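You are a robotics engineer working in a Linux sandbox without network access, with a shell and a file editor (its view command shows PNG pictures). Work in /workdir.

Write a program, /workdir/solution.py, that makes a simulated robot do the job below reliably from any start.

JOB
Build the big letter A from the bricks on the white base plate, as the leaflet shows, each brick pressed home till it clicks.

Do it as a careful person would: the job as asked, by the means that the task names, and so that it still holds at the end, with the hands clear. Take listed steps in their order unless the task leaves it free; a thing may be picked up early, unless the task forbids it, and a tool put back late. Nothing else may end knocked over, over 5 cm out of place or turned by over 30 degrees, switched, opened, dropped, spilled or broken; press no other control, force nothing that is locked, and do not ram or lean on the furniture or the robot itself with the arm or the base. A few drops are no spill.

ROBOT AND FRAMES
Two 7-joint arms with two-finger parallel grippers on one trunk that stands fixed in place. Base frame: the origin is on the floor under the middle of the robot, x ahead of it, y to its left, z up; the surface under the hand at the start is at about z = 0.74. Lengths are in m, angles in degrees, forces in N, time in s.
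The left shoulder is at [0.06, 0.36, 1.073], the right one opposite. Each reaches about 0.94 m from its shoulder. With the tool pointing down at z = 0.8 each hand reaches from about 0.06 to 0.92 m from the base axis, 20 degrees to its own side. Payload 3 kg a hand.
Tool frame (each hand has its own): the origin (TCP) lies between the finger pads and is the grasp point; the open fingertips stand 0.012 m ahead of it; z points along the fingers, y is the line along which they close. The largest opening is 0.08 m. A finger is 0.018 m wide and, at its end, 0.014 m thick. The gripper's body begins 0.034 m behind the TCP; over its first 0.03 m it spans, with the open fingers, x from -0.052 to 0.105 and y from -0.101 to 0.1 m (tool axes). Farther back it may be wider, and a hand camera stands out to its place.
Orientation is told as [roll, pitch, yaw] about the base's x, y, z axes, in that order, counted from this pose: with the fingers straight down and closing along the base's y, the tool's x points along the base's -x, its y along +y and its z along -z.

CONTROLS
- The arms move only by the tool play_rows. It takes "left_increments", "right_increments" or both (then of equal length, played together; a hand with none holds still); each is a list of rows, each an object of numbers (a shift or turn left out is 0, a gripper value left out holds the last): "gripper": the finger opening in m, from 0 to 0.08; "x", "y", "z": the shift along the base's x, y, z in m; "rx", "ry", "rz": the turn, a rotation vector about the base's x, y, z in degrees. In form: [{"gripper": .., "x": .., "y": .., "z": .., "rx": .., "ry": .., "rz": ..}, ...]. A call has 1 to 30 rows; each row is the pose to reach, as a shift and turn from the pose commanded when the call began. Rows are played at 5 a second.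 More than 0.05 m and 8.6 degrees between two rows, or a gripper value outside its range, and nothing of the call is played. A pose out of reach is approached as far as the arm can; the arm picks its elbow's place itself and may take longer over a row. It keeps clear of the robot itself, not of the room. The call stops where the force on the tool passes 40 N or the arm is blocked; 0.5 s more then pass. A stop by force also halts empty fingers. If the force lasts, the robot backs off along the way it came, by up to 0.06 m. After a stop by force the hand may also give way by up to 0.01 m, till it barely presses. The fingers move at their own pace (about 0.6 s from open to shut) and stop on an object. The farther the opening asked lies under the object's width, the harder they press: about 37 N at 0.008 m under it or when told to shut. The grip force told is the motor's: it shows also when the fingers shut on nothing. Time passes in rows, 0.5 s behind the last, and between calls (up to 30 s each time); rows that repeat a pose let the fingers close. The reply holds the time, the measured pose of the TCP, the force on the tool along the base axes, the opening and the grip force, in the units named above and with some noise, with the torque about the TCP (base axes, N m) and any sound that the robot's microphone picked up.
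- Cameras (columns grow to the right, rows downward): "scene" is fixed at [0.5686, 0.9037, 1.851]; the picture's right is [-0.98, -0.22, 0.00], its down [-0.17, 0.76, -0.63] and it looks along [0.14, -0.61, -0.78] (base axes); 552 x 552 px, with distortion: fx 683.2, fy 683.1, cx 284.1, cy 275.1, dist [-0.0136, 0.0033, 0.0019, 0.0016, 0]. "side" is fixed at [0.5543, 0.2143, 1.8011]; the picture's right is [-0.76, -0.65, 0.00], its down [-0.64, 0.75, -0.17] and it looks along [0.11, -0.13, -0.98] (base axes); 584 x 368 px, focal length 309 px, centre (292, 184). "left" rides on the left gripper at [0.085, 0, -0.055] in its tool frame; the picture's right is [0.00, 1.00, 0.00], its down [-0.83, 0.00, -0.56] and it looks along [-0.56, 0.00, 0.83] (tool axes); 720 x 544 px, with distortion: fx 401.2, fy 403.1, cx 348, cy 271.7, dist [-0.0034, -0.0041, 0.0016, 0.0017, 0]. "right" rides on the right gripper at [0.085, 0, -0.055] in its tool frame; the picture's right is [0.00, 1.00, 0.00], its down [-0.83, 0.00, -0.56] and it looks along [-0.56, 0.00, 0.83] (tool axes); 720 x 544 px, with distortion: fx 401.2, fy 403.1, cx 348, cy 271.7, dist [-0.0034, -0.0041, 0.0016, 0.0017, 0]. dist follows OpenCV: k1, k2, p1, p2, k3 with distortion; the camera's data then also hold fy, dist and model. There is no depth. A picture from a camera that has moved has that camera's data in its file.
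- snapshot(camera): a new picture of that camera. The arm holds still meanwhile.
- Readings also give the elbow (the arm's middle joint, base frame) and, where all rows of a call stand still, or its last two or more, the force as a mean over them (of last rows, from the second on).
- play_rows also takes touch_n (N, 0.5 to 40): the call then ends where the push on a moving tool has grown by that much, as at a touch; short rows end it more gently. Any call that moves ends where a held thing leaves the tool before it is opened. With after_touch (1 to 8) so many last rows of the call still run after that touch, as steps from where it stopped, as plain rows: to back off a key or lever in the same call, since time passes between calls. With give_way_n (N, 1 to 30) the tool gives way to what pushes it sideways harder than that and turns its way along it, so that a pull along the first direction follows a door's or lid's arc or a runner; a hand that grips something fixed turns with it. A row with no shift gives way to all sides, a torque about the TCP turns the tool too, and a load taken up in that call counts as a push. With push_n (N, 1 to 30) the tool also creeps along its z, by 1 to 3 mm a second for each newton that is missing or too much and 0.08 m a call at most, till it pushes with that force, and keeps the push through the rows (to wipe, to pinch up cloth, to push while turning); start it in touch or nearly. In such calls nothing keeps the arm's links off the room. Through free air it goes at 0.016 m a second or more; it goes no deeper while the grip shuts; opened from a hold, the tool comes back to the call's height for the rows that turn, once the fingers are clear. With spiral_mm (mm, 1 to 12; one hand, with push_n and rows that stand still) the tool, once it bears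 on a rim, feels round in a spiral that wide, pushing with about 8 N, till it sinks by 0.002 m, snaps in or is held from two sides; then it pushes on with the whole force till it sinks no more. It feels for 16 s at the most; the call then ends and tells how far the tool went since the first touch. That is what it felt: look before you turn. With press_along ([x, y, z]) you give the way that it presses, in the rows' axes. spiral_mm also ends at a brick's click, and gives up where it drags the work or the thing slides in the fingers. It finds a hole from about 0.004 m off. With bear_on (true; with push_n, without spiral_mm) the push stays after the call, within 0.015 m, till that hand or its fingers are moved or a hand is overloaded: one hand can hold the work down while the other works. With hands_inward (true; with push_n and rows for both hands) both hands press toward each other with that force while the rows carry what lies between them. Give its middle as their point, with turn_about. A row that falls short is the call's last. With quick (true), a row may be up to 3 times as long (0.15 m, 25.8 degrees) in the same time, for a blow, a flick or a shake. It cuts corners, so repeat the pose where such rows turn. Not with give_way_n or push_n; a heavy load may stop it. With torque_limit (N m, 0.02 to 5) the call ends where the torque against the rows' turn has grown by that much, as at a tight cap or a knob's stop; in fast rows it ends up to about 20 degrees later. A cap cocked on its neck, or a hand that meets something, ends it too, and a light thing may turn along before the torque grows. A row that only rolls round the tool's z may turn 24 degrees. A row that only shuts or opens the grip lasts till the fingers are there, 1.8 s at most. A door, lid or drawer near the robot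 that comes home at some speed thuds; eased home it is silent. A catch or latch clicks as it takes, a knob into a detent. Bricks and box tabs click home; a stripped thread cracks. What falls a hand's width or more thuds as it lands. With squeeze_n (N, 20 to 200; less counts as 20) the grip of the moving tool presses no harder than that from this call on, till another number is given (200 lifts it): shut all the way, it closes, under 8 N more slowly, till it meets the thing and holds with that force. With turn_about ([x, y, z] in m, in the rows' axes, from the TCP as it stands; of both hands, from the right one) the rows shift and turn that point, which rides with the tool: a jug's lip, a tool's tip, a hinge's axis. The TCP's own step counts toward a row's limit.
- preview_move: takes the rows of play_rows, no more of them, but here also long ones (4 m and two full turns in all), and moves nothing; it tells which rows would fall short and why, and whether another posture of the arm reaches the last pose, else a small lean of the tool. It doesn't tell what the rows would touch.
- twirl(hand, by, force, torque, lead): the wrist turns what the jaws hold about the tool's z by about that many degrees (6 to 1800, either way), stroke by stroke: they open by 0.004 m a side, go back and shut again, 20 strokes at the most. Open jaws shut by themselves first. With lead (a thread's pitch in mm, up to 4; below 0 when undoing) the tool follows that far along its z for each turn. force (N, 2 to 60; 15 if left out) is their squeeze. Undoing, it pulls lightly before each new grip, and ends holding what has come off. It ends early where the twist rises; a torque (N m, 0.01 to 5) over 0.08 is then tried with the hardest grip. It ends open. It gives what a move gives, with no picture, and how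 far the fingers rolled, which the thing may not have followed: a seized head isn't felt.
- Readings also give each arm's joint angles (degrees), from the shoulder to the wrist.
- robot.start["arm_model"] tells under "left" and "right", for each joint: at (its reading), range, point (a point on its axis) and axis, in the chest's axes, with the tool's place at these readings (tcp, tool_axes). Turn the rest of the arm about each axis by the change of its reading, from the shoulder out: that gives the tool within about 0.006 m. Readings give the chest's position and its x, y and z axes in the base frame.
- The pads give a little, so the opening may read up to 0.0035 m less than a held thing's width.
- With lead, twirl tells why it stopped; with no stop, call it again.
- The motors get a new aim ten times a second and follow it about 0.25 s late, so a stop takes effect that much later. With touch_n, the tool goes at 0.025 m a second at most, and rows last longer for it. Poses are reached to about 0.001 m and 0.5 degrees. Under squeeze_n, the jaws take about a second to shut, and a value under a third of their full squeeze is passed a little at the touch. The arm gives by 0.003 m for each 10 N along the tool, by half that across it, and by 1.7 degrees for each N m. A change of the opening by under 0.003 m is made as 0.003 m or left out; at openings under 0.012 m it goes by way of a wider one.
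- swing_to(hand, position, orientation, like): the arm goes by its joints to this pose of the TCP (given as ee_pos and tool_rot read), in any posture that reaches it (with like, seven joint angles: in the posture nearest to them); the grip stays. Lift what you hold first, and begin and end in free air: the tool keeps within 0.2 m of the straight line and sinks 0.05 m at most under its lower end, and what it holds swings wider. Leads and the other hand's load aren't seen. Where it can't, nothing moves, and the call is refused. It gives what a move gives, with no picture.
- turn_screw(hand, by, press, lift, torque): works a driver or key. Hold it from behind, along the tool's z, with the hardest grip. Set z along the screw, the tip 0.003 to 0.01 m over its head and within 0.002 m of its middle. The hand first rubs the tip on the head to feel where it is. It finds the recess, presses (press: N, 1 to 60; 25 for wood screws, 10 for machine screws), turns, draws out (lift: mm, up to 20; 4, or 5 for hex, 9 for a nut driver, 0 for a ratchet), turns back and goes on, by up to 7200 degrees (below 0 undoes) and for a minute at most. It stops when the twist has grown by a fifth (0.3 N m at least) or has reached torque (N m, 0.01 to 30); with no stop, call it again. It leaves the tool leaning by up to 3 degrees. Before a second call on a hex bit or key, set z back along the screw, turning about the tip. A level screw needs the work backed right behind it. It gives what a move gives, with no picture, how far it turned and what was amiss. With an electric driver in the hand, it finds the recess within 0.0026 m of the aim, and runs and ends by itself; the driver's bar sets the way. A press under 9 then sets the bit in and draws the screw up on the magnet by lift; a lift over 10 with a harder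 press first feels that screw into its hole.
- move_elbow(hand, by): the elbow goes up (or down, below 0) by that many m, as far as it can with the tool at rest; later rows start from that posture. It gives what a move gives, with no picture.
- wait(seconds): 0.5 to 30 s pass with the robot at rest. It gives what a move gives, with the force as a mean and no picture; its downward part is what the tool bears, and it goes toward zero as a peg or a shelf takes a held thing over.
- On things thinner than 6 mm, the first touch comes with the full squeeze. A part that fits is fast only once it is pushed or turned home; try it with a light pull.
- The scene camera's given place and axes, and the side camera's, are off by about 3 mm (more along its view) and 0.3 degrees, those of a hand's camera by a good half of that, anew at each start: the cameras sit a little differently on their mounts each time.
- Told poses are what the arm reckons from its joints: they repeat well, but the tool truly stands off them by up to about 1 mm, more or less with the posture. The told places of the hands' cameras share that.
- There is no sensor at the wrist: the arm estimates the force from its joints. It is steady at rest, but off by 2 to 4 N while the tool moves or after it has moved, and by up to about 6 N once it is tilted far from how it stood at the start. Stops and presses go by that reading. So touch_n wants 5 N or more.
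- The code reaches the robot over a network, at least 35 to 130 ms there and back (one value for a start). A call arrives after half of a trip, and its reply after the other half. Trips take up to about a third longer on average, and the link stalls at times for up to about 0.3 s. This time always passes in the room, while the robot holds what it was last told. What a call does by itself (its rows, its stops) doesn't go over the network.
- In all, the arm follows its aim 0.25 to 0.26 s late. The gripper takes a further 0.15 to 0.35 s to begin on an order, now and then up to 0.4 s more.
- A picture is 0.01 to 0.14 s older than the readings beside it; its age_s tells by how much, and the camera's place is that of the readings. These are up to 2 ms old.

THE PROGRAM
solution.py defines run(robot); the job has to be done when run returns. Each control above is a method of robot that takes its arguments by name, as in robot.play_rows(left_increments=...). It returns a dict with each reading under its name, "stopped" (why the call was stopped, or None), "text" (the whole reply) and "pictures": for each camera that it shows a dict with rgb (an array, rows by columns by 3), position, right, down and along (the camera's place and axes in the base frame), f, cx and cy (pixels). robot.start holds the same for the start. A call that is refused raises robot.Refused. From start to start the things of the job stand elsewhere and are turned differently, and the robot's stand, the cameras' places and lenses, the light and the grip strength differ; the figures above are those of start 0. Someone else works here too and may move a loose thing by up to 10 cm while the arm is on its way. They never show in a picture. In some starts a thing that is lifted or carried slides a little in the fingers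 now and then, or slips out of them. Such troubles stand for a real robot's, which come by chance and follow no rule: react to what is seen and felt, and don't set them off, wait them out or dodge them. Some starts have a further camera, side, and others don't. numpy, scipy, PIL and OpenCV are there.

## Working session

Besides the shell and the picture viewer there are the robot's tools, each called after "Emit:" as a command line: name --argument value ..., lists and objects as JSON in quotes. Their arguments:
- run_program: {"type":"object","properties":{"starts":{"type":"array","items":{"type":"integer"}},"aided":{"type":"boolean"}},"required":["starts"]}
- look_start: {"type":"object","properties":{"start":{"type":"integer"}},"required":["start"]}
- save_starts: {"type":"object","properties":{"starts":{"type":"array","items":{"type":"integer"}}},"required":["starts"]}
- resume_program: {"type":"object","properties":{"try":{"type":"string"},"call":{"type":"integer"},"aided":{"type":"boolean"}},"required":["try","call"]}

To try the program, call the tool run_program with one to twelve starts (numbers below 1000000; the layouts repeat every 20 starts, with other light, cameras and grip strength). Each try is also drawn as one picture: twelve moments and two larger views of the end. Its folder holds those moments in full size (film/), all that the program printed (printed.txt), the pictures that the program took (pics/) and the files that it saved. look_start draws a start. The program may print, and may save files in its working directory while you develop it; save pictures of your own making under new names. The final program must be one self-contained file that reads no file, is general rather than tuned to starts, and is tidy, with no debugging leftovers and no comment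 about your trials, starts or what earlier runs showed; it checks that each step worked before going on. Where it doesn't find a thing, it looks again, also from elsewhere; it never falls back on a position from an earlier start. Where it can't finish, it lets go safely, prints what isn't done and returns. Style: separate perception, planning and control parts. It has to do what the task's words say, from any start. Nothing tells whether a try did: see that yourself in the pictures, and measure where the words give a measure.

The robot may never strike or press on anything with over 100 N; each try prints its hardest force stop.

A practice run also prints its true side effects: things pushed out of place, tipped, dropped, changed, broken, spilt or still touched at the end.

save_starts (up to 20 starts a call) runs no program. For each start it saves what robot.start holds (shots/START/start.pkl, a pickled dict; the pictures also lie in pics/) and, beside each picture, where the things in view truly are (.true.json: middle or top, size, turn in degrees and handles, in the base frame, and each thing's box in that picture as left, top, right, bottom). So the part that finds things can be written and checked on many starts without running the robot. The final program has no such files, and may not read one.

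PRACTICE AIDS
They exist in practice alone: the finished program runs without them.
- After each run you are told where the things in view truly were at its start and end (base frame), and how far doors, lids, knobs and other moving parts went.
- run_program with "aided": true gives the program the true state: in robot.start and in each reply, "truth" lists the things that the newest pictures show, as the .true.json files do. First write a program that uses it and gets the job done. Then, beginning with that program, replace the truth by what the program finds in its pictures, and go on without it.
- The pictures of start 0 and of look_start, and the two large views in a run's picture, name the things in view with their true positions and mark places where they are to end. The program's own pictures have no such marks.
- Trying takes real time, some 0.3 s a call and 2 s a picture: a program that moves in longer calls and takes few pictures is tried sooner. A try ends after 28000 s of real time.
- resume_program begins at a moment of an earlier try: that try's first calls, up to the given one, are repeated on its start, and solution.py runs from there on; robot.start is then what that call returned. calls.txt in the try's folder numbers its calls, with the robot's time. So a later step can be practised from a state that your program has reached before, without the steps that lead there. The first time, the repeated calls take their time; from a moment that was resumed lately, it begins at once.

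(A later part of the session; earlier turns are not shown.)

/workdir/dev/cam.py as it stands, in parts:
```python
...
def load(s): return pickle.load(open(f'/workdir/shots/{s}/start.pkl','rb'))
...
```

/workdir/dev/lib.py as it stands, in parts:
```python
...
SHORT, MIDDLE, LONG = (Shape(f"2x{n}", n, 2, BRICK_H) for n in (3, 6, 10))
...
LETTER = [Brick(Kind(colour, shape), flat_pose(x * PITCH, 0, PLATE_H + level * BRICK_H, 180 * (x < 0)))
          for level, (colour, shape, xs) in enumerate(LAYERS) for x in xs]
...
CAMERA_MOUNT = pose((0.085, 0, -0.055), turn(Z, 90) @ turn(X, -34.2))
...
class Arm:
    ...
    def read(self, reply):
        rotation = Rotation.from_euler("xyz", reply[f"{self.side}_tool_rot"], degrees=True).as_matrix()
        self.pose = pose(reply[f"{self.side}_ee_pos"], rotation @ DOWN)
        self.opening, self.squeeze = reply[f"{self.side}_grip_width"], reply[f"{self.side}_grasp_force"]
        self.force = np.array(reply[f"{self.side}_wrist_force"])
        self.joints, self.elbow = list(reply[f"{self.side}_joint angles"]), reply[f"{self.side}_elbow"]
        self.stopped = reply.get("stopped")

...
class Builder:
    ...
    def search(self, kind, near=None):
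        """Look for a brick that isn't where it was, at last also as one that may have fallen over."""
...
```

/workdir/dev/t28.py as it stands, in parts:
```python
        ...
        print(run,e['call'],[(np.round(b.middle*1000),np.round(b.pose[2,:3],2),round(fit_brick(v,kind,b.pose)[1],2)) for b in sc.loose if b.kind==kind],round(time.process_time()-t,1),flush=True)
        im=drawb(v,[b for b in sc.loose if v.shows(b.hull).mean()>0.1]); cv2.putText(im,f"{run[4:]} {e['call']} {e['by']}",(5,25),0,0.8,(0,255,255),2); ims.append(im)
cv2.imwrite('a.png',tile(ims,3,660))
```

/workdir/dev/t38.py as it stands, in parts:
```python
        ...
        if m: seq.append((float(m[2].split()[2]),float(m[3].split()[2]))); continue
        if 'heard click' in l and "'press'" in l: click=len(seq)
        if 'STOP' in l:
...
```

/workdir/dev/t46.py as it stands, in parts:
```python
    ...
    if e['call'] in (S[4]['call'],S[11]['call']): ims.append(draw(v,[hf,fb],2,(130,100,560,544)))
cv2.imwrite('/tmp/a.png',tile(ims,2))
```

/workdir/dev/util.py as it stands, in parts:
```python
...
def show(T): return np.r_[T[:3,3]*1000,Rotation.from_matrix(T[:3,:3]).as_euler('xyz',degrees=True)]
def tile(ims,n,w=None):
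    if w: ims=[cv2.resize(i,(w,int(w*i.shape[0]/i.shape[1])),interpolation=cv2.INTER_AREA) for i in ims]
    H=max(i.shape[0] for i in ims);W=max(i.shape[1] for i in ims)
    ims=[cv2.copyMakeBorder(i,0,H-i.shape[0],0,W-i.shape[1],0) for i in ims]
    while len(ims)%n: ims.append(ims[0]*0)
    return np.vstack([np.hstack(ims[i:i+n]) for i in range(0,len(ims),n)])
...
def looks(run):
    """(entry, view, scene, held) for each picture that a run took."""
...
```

View /workdir/runs/042_start115/film.png

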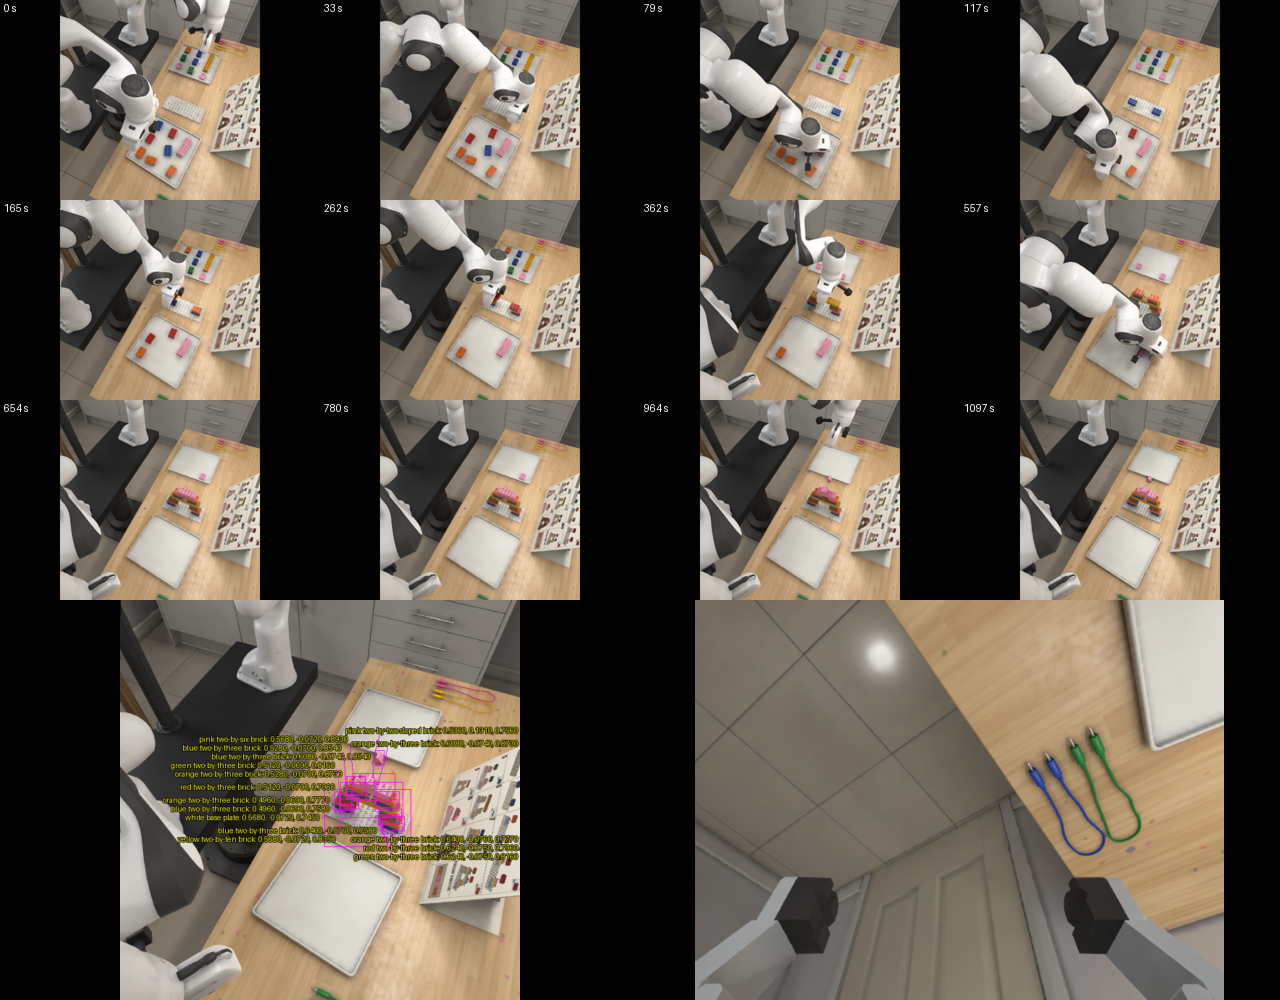

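```bash
cd /workdir; cat > dev/t48.py <<'E'
import glob,re,sys,numpy as np
for f in sorted(glob.glob(f'runs/{sys.argv[1]}/notes.txt')):
    L=open(f).read().split('\n'); st=[]; first=None; print(f)
    for i,l in enumerate(L):
        m=re.search(r'\] (.*) brick: (left|right) BUILD',l)
        if m and 'NOT THERE' not in l: name=m.group(2)[0]+' '+m.group(1)
        if 'settle' in l: st.append(np.array(re.search(r'\[(.*)\]',l).group(1).split(),float)); first=None
        if l.startswith('    set_on') and first is None: first=l[12:]
        m=re.search(r'set_on \((.*)\) height (\S+)',l)
        if m:
            nxt=[x for x in L[i+1:i+8] if 'MISSED' in x or 'CAUGHT' in x or 'BUILD' in x or 'set_on (' in x]
            miss=bool(nxt) and 'MISSED' in nxt[0]
            print('X' if miss else ' ',name[:12].ljust(12),m.group(1).ljust(8),' '.join('%.1f,%.1f'%tuple(s[:2]) for s in st).ljust(46),'z%.1f'%st[-1][2],first.strip()); st=[]
E
python dev/t48.py '042_start1[12][56]' | grep -v "^  . [a-z]* *xx" | head -90
```

```text
runs/042_start115/notes.txt
X r blue 2x3   0, 0     -0.1,0.1                                       z-0.2 [0.6 0.2 1.7] [-1.2 -1.6 19.3]
  r blue 2x3   0, 0     -0.3,0.1 -0.3,0.1 1.1,-0.4 -0.4,0.5 -0.2,-0.9  z0.3 [0.9 0.7 1.8] [-5.1 -3.4 22.2]
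X r blue 2x3   0, 0     0.2,0.4 0.0,0.2                                z-0.2 [ 0.1 -0.3  1.4] [-3.7 -1.3 23.5]
  r blue 2x3   0, 0     -0.4,-0.4 -0.4,-0.4 0.8,-0.1 0.7,0.0 -0.1,-0.1 z0.3 [ 0.   0.  -2.5] [ 0.4 -1.1 13.6]
X r orange 2x3 0, 0     0.3,-0.1 0.3,-0.2 -0.6,0.8 0.0,-0.3 0.3,-0.4   z0.8 [0.5 0.2 1.7] [-3.6 -2.3 23.8]
X r orange 2x3 0, 0     0.1,-0.2                                       z-0.2 [0.3 0.2 1.5] [-2.6 -1.8 20.6]
  r orange 2x3 -0.4, 0  0.1,0.1                                        z0.1 [-0.3  0.  -1.7] [-2.4 -0.3 15.5]
X r orange 2x3 0, 0     0.6,-0.2 0.1,0.9 -0.4,-0.5 0.7,-0.3 -0.6,0.3   z-0.1 [-0.3  0.1  1.6] [-5.2 -0.5 23.9]
X r orange 2x3 0, 0     -0.2,0.3 0.0,0.4 0.3,-0.9 -0.2,0.3 -0.2,0.2    z0.5 [0.5 0.6 1.7] [-3.6 -1.6 21.6]
  r orange 2x3 -0.4, 0  0.6,-0.4 0.1,0.6 0.1,0.5 -0.1,-0.7 0.3,0.5     z-0.2 [ 0.3  0.2 -1.1] [ 0.2  1.  15.5]
X r red 2x3    0, 0     0.4,-0.0 0.5,-0.3 -0.3,-0.4 -1.1,0.4 0.4,-0.0  z-0.5 [0.8 0.3 1.5] [-3.3 -2.6 15.7]
X r red 2x3    0, 0     -0.0,0.3 -0.0,0.2                              z0.5 [0.2 0.2 1.4] [-2.7  0.2 14.1]
  r red 2x3    -0.4, 0  0.2,0.0                                        z0.0 [ 0.4 -0.2 -2. ] [2.9 0.1 7.1]
  r red 2x3    0, 0     0.0,0.3 0.1,0.3 0.0,0.3 0.4,-0.8 0.0,-0.1      z-0.1 [-0.3  0.  -0.2] [-0.4 -0.3 10.5]
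  l green 2x3  0, 0     0.0,0.0                                        z0.1 [ 0.1  0.2 -1.8] [-0.8 -2.2 13.4]
  l green 2x3  0, 0     -0.1,-0.0                                      z0.1 [ 0.1 -0.4  0. ] [-2.9  1.3 16.8]
  l yellow 2x1 0, 0     0.3,-0.3 0.2,-0.4 -0.5,0.5 0.1,-0.2            z-0.1 [ 0.2 -0.4  0.5] [-3.2 -0.8 25.2]
  l blue 2x3   0, 0     -0.3,0.0 -0.3,0.0 -0.3,0.0 0.3,0.3 0.1,0.1     z0.0 [ 0.5 -0.1  0. ] [-2.5 -0.6 15.9]
  l blue 2x3   0, 0     0.5,0.6 -0.5,-0.6 0.7,-0.3 0.6,-0.3 -0.8,0.5   z0.1 [-0.1 -0.4 -2.7] [ 0.4 -0.9 16.8]
X r orange 2x3 0, 0     0.2,-0.1                                       z0.3 [0.4 0.2 2. ] [ 0.  -2.  19.4]
X r orange 2x3 0, 0     0.3,-0.1 0.3,-0.0 -0.3,1.1 -0.4,-1.0 0.3,0.4   z0.3 [0.3 0.7 1.6] [ 1.1 -1.2 18.6]
  r orange 2x3 -0.4, 0  -0.2,-0.1 0.2,-0.0                             z-0.2 [ 0.5  0.4 -2. ] [-0.2 -0.5 13.9]
  l orange 2x3 0, 0     -0.6,0.2 0.9,-0.2 -0.1,0.5 -0.2,-0.8 -0.1,0.0  z-0.7 [ 0.1  0.  -2.1] [-2.1 -2.3 12.6]
  r pink 2x6   0, 0     -0.3,-0.3 -0.3,-0.2 0.8,0.4 -0.6,-0.1 -0.0,-0.1 z0.3 [ 0.9  0.3 -2.5] [ 0.7 -1.8 19.7]
  l pink slope 0, 0     0.4,0.1 -0.4,-0.5 0.3,0.1 0.3,0.1 0.2,0.1      z0.1 [-0.  -0.  -2.3] [-1.1 -1.5  9. ]
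runs/042_start125/notes.txt
  r blue 2x3   0, 0     0.2,-0.2 -0.0,0.2                              z0.6 [-0.1  0.1 -0.6] [-0.9 -3.1 17.8]
  r blue 2x3   0, 0     0.5,0.3 -0.4,-0.2 0.3,0.1 -0.0,0.1             z0.3 [ 0.1 -0.4 -0.3] [-0.6 -2.4 18. ]
  r orange 2x3 0, 0     -0.1,-0.0                                      z0.2 [-0.1 -0.  -2.5] [ 0.5 -1.2 16. ]
  r orange 2x3 0, 0     0.3,-0.0 0.3,-0.1 -0.4,-0.0 -0.4,-0.0 -0.4,-0.0 z-0.2 [ 0.4  0.1 -0.3] [-1.3 -4.2 18.4]
  r red 2x3    0, 0     -0.3,-0.1 0.7,0.8 -0.3,-0.2 0.1,-0.0           z-0.7 [-0.1 -0.2 -0.7] [-3.7 -3.  11.7]
  r red 2x3    0, 0     -0.2,-0.1                                      z-0.0 [-0.  -0.1 -1.7] [-1.3 -2.2 11.8]
  l green 2x3  0, 0     0.5,0.4 0.3,0.3 -0.4,-0.3 0.5,0.3 -0.2,-0.2    z0.2 [ 0.3 -0.1 -2.5] [-0.6  0.  13.7]
  l green 2x3  0, 0     0.6,-0.2 -0.1,-0.4 -0.7,0.4 0.0,-0.7 1.0,0.3   z-0.3 [-0.2  0.  -0.5] [-2.   1.  16.4]
  l yellow 2x1 0, 0     -0.3,0.3 -0.3,0.3 0.4,-0.3 0.3,-0.3 -0.3,0.3   z0.1 [-0.  -0.1  0.4] [-2.3  2.6 20.9]
  l blue 2x3   0, 0     -0.2,0.1                                       z-0.4 [-0.   0.3 -0.5] [-0.6  1.3 17.2]
  l blue 2x3   0, 0     -0.5,0.1 -0.4,0.1 1.0,-0.0 0.4,-0.2 0.2,-0.2   z0.1 [-0.5  0.2 -0.4] [-1.3  0.6 17.2]
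  r orange 2x3 0, 0     -0.0,0.4 0.2,0.4 -0.9,-0.2 -0.1,0.3 0.2,-0.2   z0.3 [ 0.6 -0.3 -2.5] [ 0.4 -2.  15.7]
  l orange 2x3 0, 0     -0.0,-0.2                                      z0.5 [-0.1  0.2 -0.5] [-0.1  0.5 16.1]
  r pink 2x6   0, 0     -0.1,0.1                                       z-0.6 [ 0.3 -0.  -0.4] [-2.1 -4.7 24.7]
  l pink slope 0, 0     0.3,-0.3 -0.4,0.5 0.2,-0.3 0.1,-0.2 0.0,-0.6   z-0.0 [-0.3  0.4 -1.3] [-0.8  0.9  9.5]
  l pink slope 0, 0     0.2,0.4 0.2,0.4 -0.1,-0.0                      z0.4 [ 0.2  0.1 -0.4] [ 1.1  1.4 10.3]
runs/042_start126/notes.txt
X r blue 2x3   0, 0     0.3,-0.6 -0.1,1.1 -0.5,-0.9 0.2,0.2 0.2,-0.0   z-0.4 [0.1 0.2 1. ] [ 0.6 -0.7 18.8]
X r blue 2x3   0, 0     0.1,0.0                                        z-0.8 [0.5 0.  1.4] [ 0.5 -2.4 19.4]
  r blue 2x3   -0.4, 0  0.1,-0.0                                       z0.1 [ 0.4  0.2 -0.3] [ 0.6 -2.9 17.9]
X r blue 2x3   0, 0     0.5,0.0 -0.6,-0.3 0.2,0.2 0.5,0.0 -0.7,-0.4    z-0.3 [0.8 0.6 1.3] [ 2.1 -1.3 20. ]
  r blue 2x3   0, 0     -0.1,0.2                                       z0.3 [ 0.2  0.1 -0.5] [ 1.4 -0.5 15.8]
  r orange 2x3 0, 0     -0.8,-0.1 0.2,0.3 0.2,0.2 0.2,0.1 -0.8,-0.5    z0.2 [ 0.4 -0.1 -2.9] [ 2.6  0.5 12.4]
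  r orange 2x3 0, 0     0.0,-0.3 0.1,-0.2                              z0.2 [ 0.3 -0.2 -0.8] [-0.3 -4.5 15.8]
  r red 2x3    0, 0     0.4,0.3 -0.6,-0.1 0.3,-0.0 0.3,0.1 -0.2,0.5    z0.2 [ 0.2 -0.2 -1.8] [2.4 0.3 8.7]
  r red 2x3    0, 0     -0.0,-0.9 0.1,0.4 0.3,0.3 0.2,-0.3 -0.3,-0.5   z0.3 [ 0.3  0.3 -2. ] [ 3.2 -1.6  9.4]
  l green 2x3  0, 0     -0.4,-0.1 -0.5,0.2 0.4,0.6 0.0,-0.8 -0.3,0.1   z0.5 [-0.1  0.1 -0.9] [-2.7  1.9 15.6]
  l green 2x3  0, 0     0.4,0.2 0.3,0.1 -0.1,-0.3 0.1,-0.2             z0.0 [ 0.2 -0.3 -0.4] [ 0.6  1.6 16.2]
  l yellow 2x1 0, 0     -0.5,0.2 0.2,-0.6 0.1,-0.1                     z0.1 [ 0.1 -0.2  0.3] [-3.8  3.  25.8]
  l blue 2x3   0, 0     -0.0,0.1                                       z0.2 [-0.   0.1 -0.1] [-0.1  2.1 15.3]
  l blue 2x3   0, 0     -0.3,-0.3 -0.3,-0.3 0.8,0.1 -0.2,0.7 0.1,-0.4  z-0.5 [-0.1  0.  -0.3] [-1.7  1.8 16.7]
  l orange 2x3 0, 0     0.1,0.1                                        z-0.0 [ 0.3  0.1 -0.2] [ 1.5  2.8 14.9]
X r orange 2x3 0, 0     0.0,0.3 0.0,0.1                                z0.4 [0.1 0.1 1.4] [ 1.8 -1.2 19.6]
X r orange 2x3 0, 0     -0.1,0.5 0.4,-0.5 0.3,0.3 -0.1,0.4 -0.5,-0.2   z-0.0 [-0.2 -0.2  1.5] [ 0.2 -2.2 21.9]
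X r orange 2x3 -0.4, 0  0.2,-0.2 0.4,-0.4 0.3,-0.3 -0.5,-0.1 -0.5,-0.1 z-0.3 [0.7 0.3 1.4] [ 0.5 -4.1 20.5]
X r orange 2x3 0.4, 0   0.2,0.4 0.3,0.3 -0.8,0.2 0.2,-0.3 0.2,-0.3     z0.1 [0.4 0.7 0.8] [ 0.6 -2.5 20.2]
X r orange 2x3 0, -0.4  0.5,-0.4 0.1,0.6 -0.1,0.8 0.5,-0.1 -0.5,-0.6   z0.2 [0.6 0.  0.9] [-0.5 -3.3 19.7]
X r orange 2x3 0, 0.4   -0.2,0.1                                       z-0.3 [0.6 0.4 1.2] [ 0.8 -2.7 19.7]
  r orange 2x3 -0.8, 0  0.3,0.1 0.3,0.1 0.3,0.1 -0.5,-0.4 -0.5,0.7     z-0.2 [ 0.3  0.1 -0.4] [ 1.4 -1.1 17.1]
  r pink 2x6   0, 0     -0.1,0.0                                       z0.6 [-0.1  0.3 -1.7] [ 0.2 -2.2 21.1]
  l pink slope 0, 0     0.2,0.6 -0.6,0.0 0.8,-0.2 0.2,0.0 -0.2,0.0     z0.2 [-0.1 -0.1 -0.3] [-0.4  0.1 10.5]
  l pink slope 0, 0     -0.2,0.4 0.1,-0.3 -0.0,-0.3 0.3,0.3 0.5,0.4    z0.3 [ 0.3 -0.1 -0.6] [0.2 2.5 9.5]
```

```bash
cd /workdir; cat dev/src/40_plan.py
```

```text
# ============================================================ planning

ARM_LENGTH = 0.708                      # from shoulder to wrist, with the elbow still a little bent
WRIST_BEHIND, WRIST_ASIDE = 0.207, 0.088
MOST_ROLL, MOST_TILT = 150, 56          # of the tool: from its last joint's middle, and from straight down
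MOST_ACROSS = 0.27                      # how far a hand goes into the other one's half of the table
MOST_DESCENT = 0.016                    # in one row
LOOK_HEIGHT = 0.08                      # how far before a brick the hand stops for a look
FARTHEST_END = 0.076                    # of a held brick along the tool's x, for the camera to see past it
GRIP_HEIGHT = 0.018                     # of the TCP over an upright brick's underside

Grasp = namedtuple("Grasp", "hold width cost")      # hold: the tool's pose in the brick's frame


class Plan(namedtuple("Plan", "cost arm brick grasp pick opening goal final")):
    """How to take a brick to a goal pose. pick: the tool's pose as it takes it; final: the goal is in the letter."""

    def resembles(self, other, shift, angle):
        return (self.arm is other.arm and distance(self.pick, other.pick) < shift
                and angle_between(self.pick, other.pick) < angle)


class Solids:
    """A set of boxes, packed for telling distances."""

    def __init__(self, boxes):
        self.middles = np.array([apply(T, (low + high) / 2) for T, low, high in boxes]).reshape(-1, 3)
        self.halves = np.array([(high - low) / 2 for _, low, high in boxes]).reshape(-1, 3)
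        self.axes = np.array([T[:3, :3].T for T, _, _ in boxes]).reshape(-1, 3, 3)
        self.corners = np.array([corners_of(box) for box in boxes]).reshape(-1, 3)
        self.radii = np.linalg.norm(self.halves, axis=1)

    def gaps(self, others, T=np.eye(4), most=0.03):
        """How far each box, moved by T, is from the others (by separating axes); below 0 where they overlap."""
        between = others.middles - apply(T, self.middles)[:, None]
        i, j = np.nonzero(np.linalg.norm(between, axis=-1) - self.radii[:, None] - others.radii < most)
        own, theirs = self.axes[i] @ T[:3, :3].T, others.axes[j]
        crossed = np.cross(own[:, :, None], theirs[:, None]).reshape(-1, 9, 3)
        axes = np.concatenate([own, theirs, unit(crossed + 1e-9 * Z)], 1)
        extents = sum(np.sum(np.abs(axes @ sides.transpose(0, 2, 1)) * halves[:, None], -1)
                      for sides, halves in ((own, self.halves[i]), (theirs, others.halves[j])))
        gaps = np.full(len(self.radii), most)
        np.minimum.at(gaps, i, (np.abs(np.sum(axes * between[i, j][:, None], -1)) - extents).max(1))
        return gaps


def gap(box, others):
    return Solids([box]).gaps(Solids(others))[0]


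@functools.cache
def hand(opening):
    return Solids(hand_boxes(np.eye(4), opening))


def strain(arm, tools):
    """A cost for each of an array of tool poses: 0 where the arm is at ease, infinite where it can't get there."""
    z = tools[:, :3, 2]
    back = arm.shoulder - (tools[:, :3, 3] - WRIST_BEHIND * z)
    aside = unit(back - np.sum(back * z, 1, keepdims=True) * z)
    stretch = np.linalg.norm(back - WRIST_ASIDE * aside, axis=1)
    roll = np.degrees(np.arctan2(np.sum(aside * tools[:, :3, 1], 1), np.sum(aside * tools[:, :3, 0], 1)))
    roll = np.abs(wrap(roll - arm.middle_roll))
    tilt = np.degrees(np.arccos(np.clip(-z[:, 2], -1, 1)))
    across = -arm.outward * tools[:, 1, 3]
    cost = (np.maximum(stretch - 0.675, 0) / 0.01 + np.maximum(roll - 100, 0) / 30 + tilt / 12
            + np.maximum(across - 0.08, 0) / 0.04)
    possible = (stretch < ARM_LENGTH) & (roll < MOST_ROLL) & (tilt < MOST_TILT) & (across < MOST_ACROSS)
    return np.where(possible, cost, np.inf)


@functools.cache
def grasps_of(shape, for_building):
    """The ways to hold a brick between two opposite faces. For building it is held high, from above,
    near its middle, and with an end in the camera's view."""
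    a, b, _ = shape.high
    middle = -0.005 * shape.sloped
    along = [middle, -0.002] if shape.sloped else [0, -0.004, 0.004, -0.008, 0.008, -0.013, 0.013]
    across, heights = [0, -0.005, 0.005], [GRIP_HEIGHT]
    angles = [0, -10, 10, -20, 20, -28, 28]
    if not for_building:
        along = [middle, -0.010, 0.002] if shape.sloped else [0, -0.008, 0.008, 0.008 - a, a - 0.008]
        heights, angles = [GRIP_HEIGHT, 0.0115, 0.0055], [base + step for base in range(0, 360, 90)
                                                           for step in (0, -18, 18, -36, 36, 45)]
    faces = [(np.eye(3), 2 * b, grid(along, [0], heights))]
    if shape is SHORT or (shape.sloped and not for_building):
        faces.append((turn(Z, 90), 2 * a, grid([0], across, [0.0138, 0.009, 0.004] if shape.sloped else heights)))
    if not for_building:
        thickness = BRICK_H + STUD_H
        faces.append((turn(X, 90), thickness, grid([-0.008] if shape.sloped else along, across, [thickness / 2])))
    grasps = []
    for rank, (axes, width, points) in enumerate(faces):
        for point, angle, half in itertools.product(points, angles, SHORT.turns):
            hold = pose(point, axes @ turn(Y, angle) @ DOWN) @ half
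            if for_building:    # the fingertips stay as high as straight ones, over the studs below
                hold = shifted(hold, (GRIP_HEIGHT - FINGERTIP - apply(hold, hand(width).corners[:16])[:, 2].min()) * Z)
                if apply(inverse(hold), shape.hull)[:, 0].max() > FARTHEST_END:
                    continue
            off_middle = 0 if for_building else min(np.hypot(point[0] - middle, point[1]), 0.02)
            if hand(width).gaps(Solids([shape.box(np.eye(4))]), hold)[4:].min() > 0.003:
                grasps.append(Grasp(hold, width, 1.5 * rank + off_middle / 0.008))
    return grasps


def opening_for(tool, width, obstacles, extras):
    """The widest of the openings (so much more than the width) at which the hand is clear, or None."""
    def clear(opening):
        gaps = hand(opening).gaps(obstacles, tool, 0.005)
        return gaps[:2].min() > 0.0005 and gaps[2:].min() > 0.003

    return next((width + extra for extra in extras if clear(width + extra)), None) if clear(width) else None


def grasp_costs(arms, brick, grasps):
    """For each arm and grasp, the cost of holding a brick as it lies; infinite if the hand would meet the floor."""
    tools = brick.pose @ np.array([grasp.hold for grasp in grasps])
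    lowest = (tools[:, 2, :3] @ hand(0.05).corners.T).min(1) + tools[:, 2, 3]
    return np.where(lowest > min(brick.foot, TABLE_Z + 0.006) + 0.001, [strain(arm, tools) for arm in arms], np.inf)


def transfers(arms, brick, goals, obstacles, press_point=None, limit=400):
    """The plans that take a brick to one of the goal poses in one grasp, the best first.
    A brick that is to be built in is best held over the middle of the studs that it goes on: the press point."""
    if not goals:
        return
    final = press_point is not None
    grasps = grasps_of(brick.shape, final)
    picks = brick.pose @ np.array([grasp.hold for grasp in grasps])
    effort = [np.linalg.norm((picks - arm.pose)[:, :3] * (0.3, 0.3, 0.3, 5), axis=(1, 2)) for arm in arms]
    taking = grasp_costs(arms, brick, grasps) + effort + [grasp.cost for grasp in grasps]
    totals = taking + np.array([grasp_costs(arms, Brick(brick.kind, goal), grasps) for goal in goals])
    if final:
        grips = np.array([apply(goal, [grasp.hold[:3, 3] for grasp in grasps]) for goal in goals])
        totals += np.linalg.norm((grips - press_point)[:, None, :, :2], axis=-1) / 0.006
    openings, waiting = {}, []
    for flat in np.argsort(totals, axis=None)[:np.isfinite(totals).sum()]:
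        g, a, i = np.unravel_index(flat, totals.shape)
        while waiting and waiting[0].cost <= totals[g, a, i]:
            yield waiting.pop(0)
        if i not in openings:
            openings[i] = opening_for(picks[i], grasps[i].width, obstacles, (0.024, 0.016, 0.010, 0.006))
        limit -= bool(openings[i])
        if limit < 0:
            break
        if openings[i] and opening_for(goals[g] @ grasps[i].hold, grasps[i].width, obstacles, [0.012]):
            tight = max(0.016 - (openings[i] - grasps[i].width), 0) / 0.003
            plan = Plan(totals[g, a, i] + tight, arms[a], brick, grasps[i], picks[i], openings[i], goals[g], final)
            bisect.insort(waiting, plan, key=lambda one: one.cost)
    yield from waiting


def lying_poses(shape, base, point, obstacles):
    """The poses, all round, in which a shape lies on that face at a point with room about it."""
    body = Solids([shape.box(np.eye(4))])
    poses = (shape.resting(turn(Z, yaw) @ swing(base, -Z), point) for yaw in range(0, 360, 20))
    return [T for T in poses if body.gaps(obstacles, T)[0] > 0.008]


def free_spots(scene, obstacles, near, count=12):
    """Points in the trays and on the table between them that have the most room about them."""
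    corners = np.vstack([corners_of(box) for tray in scene.trays for box in rim_boxes(tray)]
                        + [corners_of(PLATE.box(scene.plate))])
    outline = ConvexHull(corners[:, :2])
    points = raster(outline.min_bound, outline.max_bound, 0.015, TABLE_Z).reshape(-1, 3)
    points = points[np.max(points[:, :2] @ outline.equations[:, :2].T + outline.equations[:, 2], 1) < -0.035]
    room = Solids([Box(pose(point), np.zeros(3), 0.03 * Z) for point in points]).gaps(obstacles, most=0.08)
    spots = []
    for point in points[np.argsort(0.04 * np.linalg.norm(points - near, axis=1) - room)]:
        if len(spots) < count and all(np.linalg.norm(point - other) > 0.04 for other in spots):
            spots.append(np.r_[point[:2], scene.floor_at(point)])
    return spots


def lowest_face(brick):
    return min([-Z, Z, Y, -Y, X, -X], key=lambda face: brick.pose[2, :3] @ face)


def leavings(arm, goals, obstacles):
    """Those of the goal poses at which an arm can leave its brick as it holds it, the easiest first."""
    tools = np.array(goals).reshape(-1, 4, 4) @ inverse(arm.held.pose)
    costs = strain(arm, tools) + [angle_between(tool, arm.pose) / 1000 for tool in tools]
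    for i in np.argsort(costs)[:np.isfinite(costs).sum()]:
        tool = shifted(tools[i], 0.0022 * Z)      # the brick can go the last of its way without the fingers
        lowest = apply(tool, hand(WIDE_OPEN).corners)[:, 2].min()
        clear = hand(arm.opening + 0.012).gaps(obstacles, tool, 0.005).min() > -0.0003
        if clear and lowest > min(Brick(arm.held.kind, goals[i]).foot, TABLE_Z + TRAY_FLOOR):
            yield goals[i]


def ways_to_put_down(arm, scene):
    """Poses at which the held brick can be left for now: upright if that is possible, at last as it is held."""
    obstacles, brick = Solids(scene.obstacles()), arm.held.carried(arm.pose)
    spots = free_spots(scene, obstacles, brick.middle)
    for base, spot in itertools.product((-Z, lowest_face(brick)), spots):
        yield from itertools.islice(leavings(arm, lying_poses(brick.shape, base, spot, obstacles), obstacles), 2)
    yield from (brick.shape.resting(brick.pose[:3, :3], spot) for spot in spots)


class Planner:
    """Finds what to do next for one place in the letter."""

    def __init__(self, arms, scene, slot):
        self.arms, self.scene, self.kind, self.goal = arms, scene, slot.kind, slot.carried(scene.plate)
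        self.press_point = apply(self.goal.pose, np.vstack(supports(slot)).mean(0))

    def building(self, brick, obstacles):
        goals = [self.goal.pose @ half for half in brick.shape.turns]
        return transfers(self.arms, brick, goals, obstacles, self.press_point)

    def righting_in_place(self, brick, obstacles):
        poses = lying_poses(brick.shape, -Z, np.r_[brick.middle[:2], brick.foot], obstacles)
        return transfers(self.arms, brick, poses, obstacles)

    def laying(self, brick, base, obstacles, onward=None):
        """The plans that lay a brick on that face at a free spot from which `onward` has a plan."""
        for spot in free_spots(self.scene, obstacles, brick.middle):
            poses = lying_poses(brick.shape, base, spot, obstacles)
            if any(transfers(self.arms, brick, poses, obstacles)):
                poses = [T for T in poses if onward is None or any(onward(Brick(brick.kind, T), obstacles))]
                yield from itertools.islice(transfers(self.arms, brick, poses, obstacles), 2)

    def plans(self):
        """The most direct ways first: build a brick in; lay it upright where it can be built in from;
        turn it part of the way; move a neighbour out of its way."""
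        scene = self.scene
        on_plate = [brick for brick in scene.loose if scene.on_model(brick)]
        bricks = [brick for brick in scene.loose if brick.kind == self.kind]
        bricks = {brick: Solids(scene.obstacles(brick)) for brick in [b for b in bricks if b in on_plate] or bricks}
        yield from heapq.merge(*(self.building(*entry) for entry in bricks.items()
                                 if gap(self.goal.box, [other.box for other in on_plate if other is not entry[0]]) > 0),
                               key=lambda plan: plan.cost)
        for brick, obstacles in bricks.items():
            yield from self.laying(brick, -Z, obstacles, self.building)
        for brick, obstacles in bricks.items():
            toe = unit(X - 0.8 * Z) if brick.shape.sloped else X    # a sloped brick tips upright from there
            for base in (Y, -Y, -X, toe) if tilt_of(brick.pose) > 30 else ():
                yield from self.laying(brick, base, obstacles, self.righting_in_place)
        near = [other for other in scene.loose if other not in bricks
                and (other in on_plate or gap(other.box, [brick.box for brick in bricks]) < 0.025)]
        for brick in near + list(bricks):
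            yield from self.laying(brick, lowest_face(brick), Solids(scene.obstacles(brick)))


def straightened(tool):
    """A tool's pose with the fingers turned straight down."""
    return pose(tool[:3, 3], swing(tool[:3, 2], -Z) @ tool[:3, :3])


def poking(arm, point):
    """The tool's pose at which the shut fingertips rest on a point: turned as it is, or leaning out if it is far."""
    outwards = turn(Z, heading(point - arm.shoulder))
    tools = []
    for R in [straightened(arm.aim)[:3, :3]] + [outwards @ turn(Y, -lean) @ DOWN for lean in range(0, 29, 4)]:
        tips = hand(0.0).corners[:16] @ R.T
        tools.append(pose(point - tips[tips[:, 2] < tips[:, 2].min() + 0.002].mean(0), R))
    return tools[np.argmin(strain(arm, np.array(tools)) + np.linspace(0, 0.1, len(tools)))]


def glide(arm, start, goal, step=0.045):
    """Tool poses on the straight way from one to another, turning the way that the arm's last joint allows."""
    def yaw_of(T):
        easy = heading(T[:3, 3] - arm.shoulder) + arm.middle_roll
        return easy + wrap(heading(-straightened(T)[:, 0]) - easy)

    first, last = yaw_of(start), yaw_of(goal)
    lean = np.degrees(np.arccos(np.clip(start[:3, 2] @ goal[:3, 2], -1, 1)))
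    count = 1 + int(max(distance(start, goal) / step, (start[2, 3] - goal[2, 3]) / MOST_DESCENT,
                        np.hypot(1.3 * lean, 1.2 * (last - first)) / 8.0))
    return [pose((1 - f) * start[:3, 3] + f * goal[:3, 3],
                 swing(-Z, unit((1 - f) * start[:3, 2] + f * goal[:3, 2])) @ turn(Z, first + f * (last - first)) @ DOWN)
            for f in np.arange(1, count + 1) / count]


def route(arm, start, goal, obstacles, held=None):
    """Waypoints from one tool pose to another: up, across with the hand and its load clear of all, and down."""
    points = np.vstack([hand(WIDE_OPEN).corners] + ([held.hull] if held else []))
    filled = np.vstack([TABLE_Z * Z] + [points_in(box, 0.035) for box in obstacles])
    tall, height = filled[filled[:, 2] > TABLE_Z + 0.03], 0.0
    for T in [start] + glide(arm, start, goal, 0.02):
        placed = apply(T, points)
        below = placed[:, 2] - T[2, 3]
        radii = np.linalg.norm(placed[:, :2] - T[:2, 3], axis=1)
        near = np.linalg.norm(tall[:, None, :2] - T[:2, 3], axis=-1) < radii + 0.03
        height = max(height, TABLE_Z + 0.03 - below.min(), np.max((tall[:, 2:] - below)[near], initial=0))
    height += 0.012
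    up, over = (shifted(T, max(height - T[2, 3], 0) * Z) for T in (start, goal))
    return [T for T, end in ((up, start), (over, goal)) if distance(T, end) > 0.002] + [goal]


def sighting(arm, pick, obstacles):
    """The pose from which the open hand looks at what it goes for: drawn back along the fingers,
    less tilted than the grasp if the camera would look too flatly, and raised till it is clear."""
    tools = np.array([blend(pick, straightened(pick), share) for share in (0, 0.35, 0.7, 1)])
    tools = tools @ pose((0.02, 0, -LOOK_HEIGHT))
    flat = unit((pick - tools @ CAMERA_MOUNT)[:, :3, 3])[:, 2] > -0.6
    tool = tools[np.argmax(np.isfinite(strain(arm, tools)) & ~flat)]
    while hand(WIDE_OPEN).gaps(obstacles, tool).min() < 0.008:
        tool = shifted(tool, 0.01 * Z)
    return tool


def parking(arm):
    return pose((0.46, 0.64 * arm.outward, 1.05), turn(Z, 35 * arm.outward) @ DOWN)


def viewpoint(x, y, z=1.08, lean=20):
    return pose((x, y, z), turn(Y, lean) @ DOWN)
```

```bash
cd /workdir/dev; export OMP_NUM_THREADS=1 OPENBLAS_NUM_THREADS=1; cat > t49.py <<'E'
from util import *
import re
rows=[]
for f in sorted(glob.glob('../runs/0[34]*/notes.txt')):
    run=f.split('/')[2]
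    if run[:3] in('034','035','036') or not os.path.exists(f'../runs/{run}/looks.pkl'): continue
    try: L=looks(run)
    except Exception as e: continue
    S=[e for e in L if e['by']=='set_on']
    T=open(f).read().split('\n'); k=0; last=None; click=False; first=None
    for i,l in enumerate(T):
        if l.startswith('    set_on'):
            v=np.array(re.sub(r'[\[\]]',' ',l[12:]).replace('stop','').split(),float); last=v
            if first is None: first=v
        if 'heard click' in l and 'set_on' in l: click=True
        m=re.match(r'\[(\d+)\]\s+set_on \((.*)\) height (\S+)',l)
        if m:
            e=max((e for e in S if e['call']<=int(m.group(1))),key=lambda e:e['call'])
            p=json.load(open(e['file'].replace('.png','.json')))
            tool=np.array([p[k] for k in("right","down","along")],float).T@CAMERA_MOUNT[:3,:3].T
            nxt=[x for x in T[i+1:i+8] if 'MISSED' in x or 'CAUGHT' in x or 'BUILD' in x or 'set_on (' in x]
            miss=bool(nxt) and 'MISSED' in nxt[0]
            pr=np.array(eval(m.group(2)),float)
            d=last[:3]@tool; F=last[3:]@tool
            rows.append(dict(run=run,side=e['side'],built=e['built'],probe=pr,h=float(m.group(3)),d=d[:2]+pr,F=F[:2],click=click,miss=miss,i=e['i']))
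            click=False; first=None
pickle.dump(rows,open('seat.pkl','wb'))
ok=[r for r in rows if r['click'] and r['h']<2 and LETTER[r['built']].shape is SHORT]
A=np.array([[r['h'],*r['d'],*r['F']] for r in ok]); print(len(A),'mean',A.mean(0),'sd',A.std(0)); print(np.corrcoef(A.T))
import collections
G=collections.defaultdict(list); M=collections.Counter()
for r in ok: G[r['run'],r['side']].append([r['h'],*r['d']])
for r in rows: M[r['run'],r['side']]+=r['miss']
B=np.array([[*np.mean(v,0),*np.std(v,0),M[k],len(v)] for k,v in G.items() if len(v)>=3])
print(B[np.argsort(B[:,0])]); print(np.corrcoef(B[:,[0,1,2,6]].T))
E
python t49.py
```

```text
291 mean [ 0.22  0.03 -0.03 -0.05  0.05] sd [0.28 0.5  0.36 1.16 1.23]
[[ 1.   -0.1  -0.12  0.07  0.  ]
 [-0.1   1.    0.06 -0.06  0.14]
 [-0.12  0.06  1.   -0.03 -0.03]
 [ 0.07 -0.06 -0.03  1.   -0.23]
 [ 0.    0.14 -0.03 -0.23  1.  ]]
[[-0.12  0.03  0.04  0.15  0.58  0.31  1.    4.  ]
 [-0.07  0.04  0.22  0.48  0.39  0.33  1.    7.  ]
 [ 0.    0.49  0.04  0.11  0.6   0.2   0.    5.  ]
 [ 0.02  0.09  0.34  0.12  0.21  0.22  0.    5.  ]
 [ 0.02  0.3   0.08  0.13  0.18  0.44  1.    5.  ]
 [ 0.02  0.22  0.51  0.29  0.35  0.38  0.    4.  ]
 [ 0.03  0.23  0.15  0.15  0.33  0.25  0.    4.  ]
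 [ 0.03 -0.14  0.04  0.37  0.27  0.15  0.    7.  ]
 [ 0.06  0.1  -0.28  0.24  0.2   0.47  0.    5.  ]
 [ 0.07  0.56  0.07  0.21  0.41  0.26  0.    7.  ]
 [ 0.08  0.36  0.01  0.12  0.7   0.26  4.    5.  ]
 [ 0.09 -0.2  -0.16  0.15  0.29  0.6   3.    8.  ]
 [ 0.1   0.55 -0.28  0.2   0.94  0.29  0.    7.  ]
 [ 0.1  -0.17  0.04  0.19  0.18  0.32  0.    8.  ]
 [ 0.1   0.32 -0.4   0.35  0.5   0.26  0.    4.  ]
 [ 0.12  0.02  0.03  0.16  0.18  0.12  0.    6.  ]
 [ 0.12  0.12  0.18  0.16  0.11  0.1   2.    5.  ]
 [ 0.16  0.21 -0.05  0.22  0.43  0.12  0.    5.  ]
 [ 0.16 -0.02 -0.02  0.26  0.29  0.31  2.    8.  ]
 [ 0.18 -0.16 -0.04  0.2   0.27  0.21  0.    6.  ]
 [ 0.19  0.14  0.05  0.08  0.23  0.25  1.    7.  ]
 [ 0.19  0.38  0.13  0.16  0.58  0.32  0.    7.  ]
 [ 0.2  -0.2   0.    0.2   0.9   0.26  0.    7.  ]
 [ 0.2  -0.11  0.08  0.21  0.34  0.23  0.    4.  ]
 [ 0.2   0.19 -0.13  0.12  0.61  0.26  0.    4.  ]
 [ 0.2  -0.19 -0.14  0.17  0.26  0.18  3.    7.  ]
 [ 0.22  0.19  0.31  0.21  0.46  0.27  0.    6.  ]
 [ 0.24 -0.02 -0.09  0.16  0.24  0.22  0.    5.  ]
 [ 0.24  0.02 -0.09  0.13  0.2   0.18  0.    7.  ]
 [ 0.24 -0.14 -0.13  0.21  0.27  0.38  1.    7.  ]
 [ 0.25  0.   -0.15  0.25  0.26  0.14  1.    4.  ]
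 [ 0.26 -0.02 -0.21  0.14  0.29  0.6   1.    7.  ]
 [ 0.26  0.66 -0.09  0.14  0.77  0.48  1.    5.  ]
 [ 0.26  0.01  0.05  0.28  0.25  0.37  1.    8.  ]
 [ 0.28 -0.09 -0.16  0.21  0.24  0.19  0.    5.  ]
 [ 0.3  -0.1  -0.12  0.06  0.37  0.18  0.    5.  ]
 [ 0.3  -0.14 -0.02  0.2   0.33  0.24  3.   10.  ]
 [ 0.3  -0.28  0.02  0.16  0.35  0.19  2.    7.  ]
 [ 0.32  0.35 -0.08  0.16  0.4   0.21  0.    6.  ]
 [ 0.34  0.34  0.02  0.4   1.03  0.23  3.    5.  ]
 [ 0.4  -0.   -0.08  0.16  0.48  0.33  9.    7.  ]
 [ 0.4  -0.14 -0.14  0.26  0.41  0.47  1.    5.  ]
 [ 0.4   0.01 -0.11  0.19  0.42  0.18  0.    4.  ]
 [ 0.4  -0.06  0.07  0.27  0.27  0.32  1.    5.  ]
 [ 0.42 -0.26  0.17  0.19  0.21  0.13  0.    5.  ]
 [ 0.43 -0.28 -0.19  0.16  0.35  0.22  0.    7.  ]
 [ 0.48 -0.1  -0.6   0.32  0.43  0.72  0.    5.  ]
 [ 0.7  -0.46  0.08  0.22  0.41  0.09 10.    6.  ]
 [ 0.84 -0.35 -0.25  0.09  0.38  0.41 16.    7.  ]]
[[ 1.   -0.49 -0.35  0.61]
 [-0.49  1.    0.12 -0.34]
 [-0.35  0.12  1.   -0.11]
 [ 0.61 -0.34 -0.11  1.  ]]
```

```bash
cd /workdir/dev; export OMP_NUM_THREADS=1 OPENBLAS_NUM_THREADS=1; cat > t50.py <<'E'
from util import *
L=looks('042_start115')
ims=[]
for e in L:
    if e['call'] in range(575,581) or e['call'] in range(608,636) or e['call'] in range(654,700):
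        print(e['i'],e['call'],e['side'][0],e['by'],[show(T).round() for k,T in e['loose']])
        im=cv2.imread(e['file']); cv2.putText(im,f"{e['call']} {e['by']}",(5,30),0,1,(0,255,255),2); ims.append(im)
cv2.imwrite('/tmp/a.png',tile(ims[:24],6,330))
E
python t50.py; sed -n '/^\[652\]/,/^\[692\]/p' ../runs/042_start115/notes.txt | cut -c1-220
```

```text
120 576 r views [array([601., 182., 745.,   0.,   0., -98.])]
121 580 l views []
129 609 r views []
130 614 l close_in [array([600., 183., 744.,  -0.,  -1., -99.]), array([ 581.,  -16.,  762.,   99.,   -8., -136.])]
131 617 l close_in [array([ 583.,  -17.,  760.,   99.,   -9., -137.]), array([600., 183., 744.,  -0.,  -1., -99.])]
132 624 l lay_down [array([600., 183., 744.,  -0.,  -1., -99.])]
133 632 l close_in [array([600., 183., 744.,  -0.,  -1., -99.]), array([570.,  75., 755.,  90.,   0.,  -0.])]
134 635 l close_in [array([601., 182., 744.,  -0.,  -0., -99.]), array([570.,  75., 755.,  90.,   0.,  -0.])]
137 655 l confirm [array([570.,  75., 755.,  90.,   0.,  -0.])]
138 659 l close_in [array([570.,  75., 755.,  90.,   0.,  -0.])]
139 662 l close_in [array([570.,  74., 755.,  90.,   0.,   0.])]
140 668 l lay_down []
141 676 l close_in [array([561.,  63., 756.,  90.,  -0., 100.])]
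142 679 l close_in [array([561.,  64., 755.,  87.,   0., 100.])]
143 692 l views []
144 695 l views []
145 698 l views []
[652]     set_on (0, 0) height 0.7 squeeze 31.8
[655]     follow 0.96 818 [0.4 0.1 0. ]
[663] pink sloped 2x2 brick: left LAY cost 2.3 open 0.056 hold [0. 0. 4.] from [0.57  0.07  0.755] tilt 0 to [0.564 0.064 0.756] tilt 0 up [0. 1. 0.]
[680] pink sloped 2x2 brick: left LAY cost 2.4 open 0.056 hold [0. 0. 4.] from [0.564 0.065 0.755] tilt 1 to [0.564 0.064 0.756] tilt 0 up [0. 1. 0.]
[684]     STOP ['play', 'move', 'travel'] stopped in row 5 (left hand): the held thing left the tool; the commanded pose is now the measured o
[684] SETBACK the left arm was held up: stopped in row 5 (left hand): the held thing left the tool; the commanded pose is now the measured one
[687] SETBACK the pink sloped 2x2 brick slipped out of the fingers
[689] SETBACK the pink sloped 2x2 brick slipped out of the fingers
[689]     search pink sloped 2x2 ['recover', 'persist']
[692]     view left [0.44 0.27 1.04] for ['survey', 'search', 'recover'] missing ['pinksloped 2x2']
```

View /tmp/a.png

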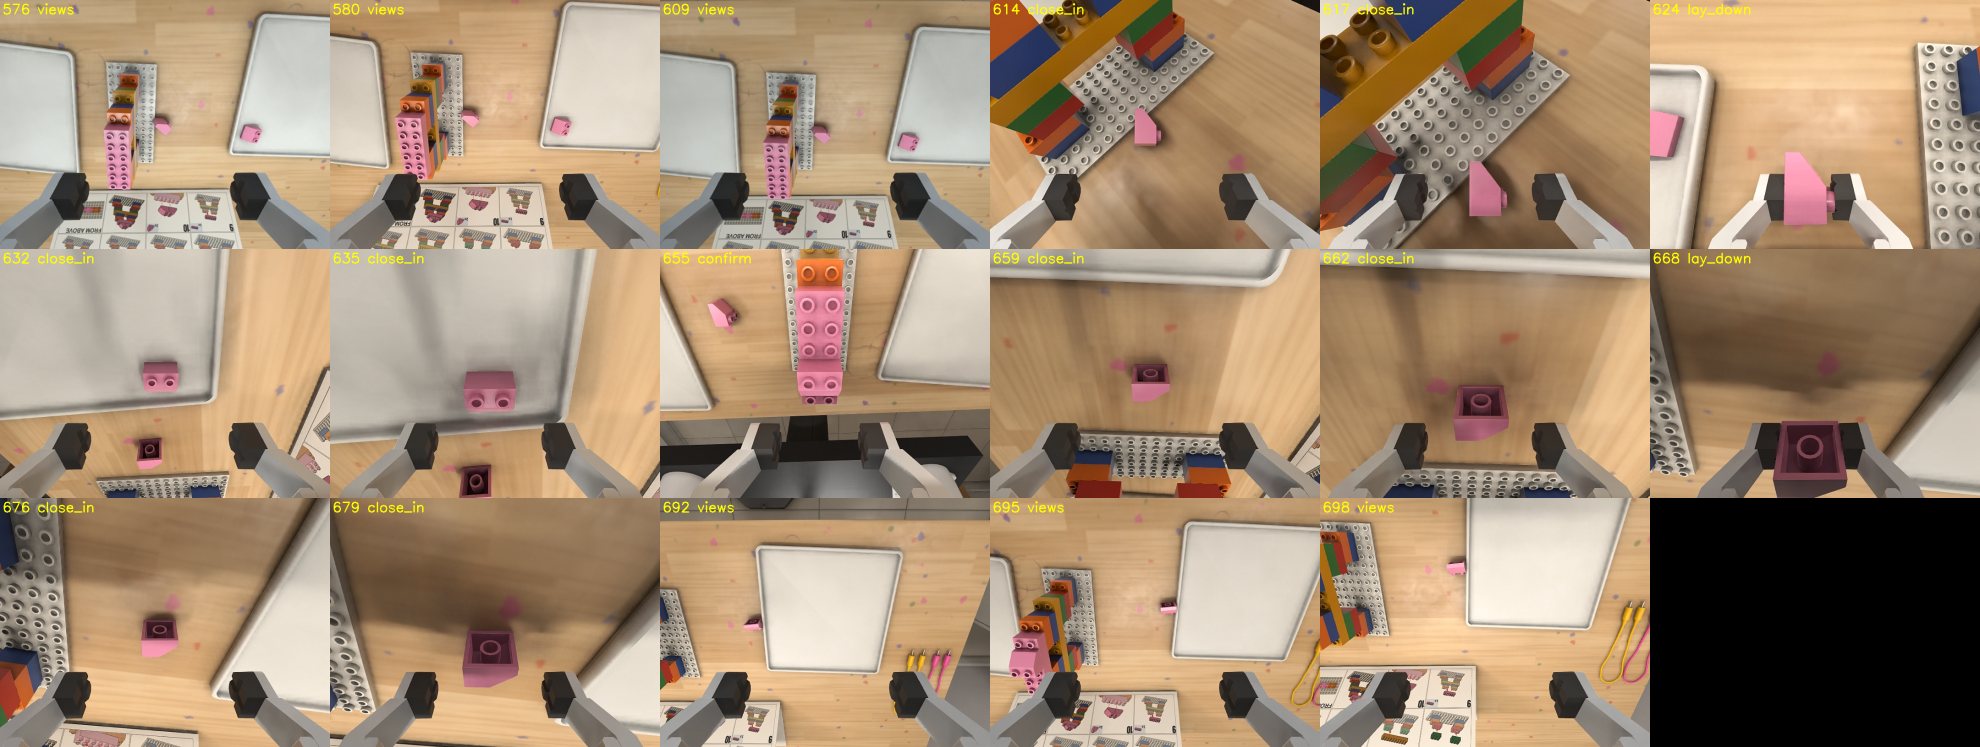

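```bash
cd /workdir/dev; export OMP_NUM_THREADS=1 OPENBLAS_NUM_THREADS=1; ls *.py | tr '\n' ' '; grep -ln "Planner" t*.py | tr '\n' ' '; sed -n 1,226p src/10_geo.py | grep -n "SLOPE\|class Shape" -A3 | head -90
```

```text
aided1.py cam.py data.py debug.py debug_old.py drops.py e1.py e2.py e3.py e4.py e5.py e6.py e7.py e8.py ed.py explib.py final.py lib.py lifts.py mkresume.py s1.py s_short.py solution_018.py summ.py t1.py t10.py t11.py t12.py t13.py t14.py t15.py t16.py t17.py t18.py t19.py t2.py t20.py t21.py t22.py t23.py t24.py t25.py t26.py t27.py t28.py t29.py t3.py t30.py t31.py t32.py t33.py t34.py t35.py t36.py t37.py t38.py t39.py t4.py t40.py t41.py t42.py t43.py t44.py t45.py t46.py t47.py t48.py t49.py t5.py t50.py t6.py t7.py t8.py t9.py util.py x1.py t11.py t24.py t26.py 7:SLOPE_TOE = 0.0068     # height of a sloped brick's low end
8:SLOPE_CREST = -0.0004  # where along its length it begins to fall
9-TABLE_Z = 0.74
10-X, Y, Z = np.eye(3)
11-
--
113:class Shape:
114-    """A brick or the plate: a prism with studs. Its origin is the middle of its underside,
115-    x runs along its length; a sloped brick has its studs at -x and falls towards +x."""
116-
--
122:        top = [(a, SLOPE_TOE), (SLOPE_CREST, height)] if sloped else [(a, height)]
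123-        profile = np.array([(-a, 0.0), (a, 0.0), *top, (-a, height)])
124-        xs, ys = ((np.arange(n) - (n - 1) / 2) * PITCH for n in (columns, rows))
125-        self.studs = grid(xs[:1] if sloped else xs, ys, [height + STUD_H])
--
154:SLOPE = Shape("sloped 2x2", 2, 2, BRICK_H, sloped=True)
155-
156-TRAY = np.array([0.139, 0.134, 0.015])     # half its length, half its width, and the height of its rim
157-TRAY_WALL, TRAY_FLOOR = 0.007, 0.005
--
187:          ("orange", SHORT, (-2.5, 2.5)), ("pink", MIDDLE, (0,)), ("pink", SLOPE, (-1, 1))]
188-LETTER = [Brick(Kind(colour, shape), flat_pose(x * PITCH, 0, PLATE_H + level * BRICK_H, 180 * (x < 0)))
189-          for level, (colour, shape, xs) in enumerate(LAYERS) for x in xs]
190-KINDS = list(dict.fromkeys(brick.kind for brick in LETTER))
```

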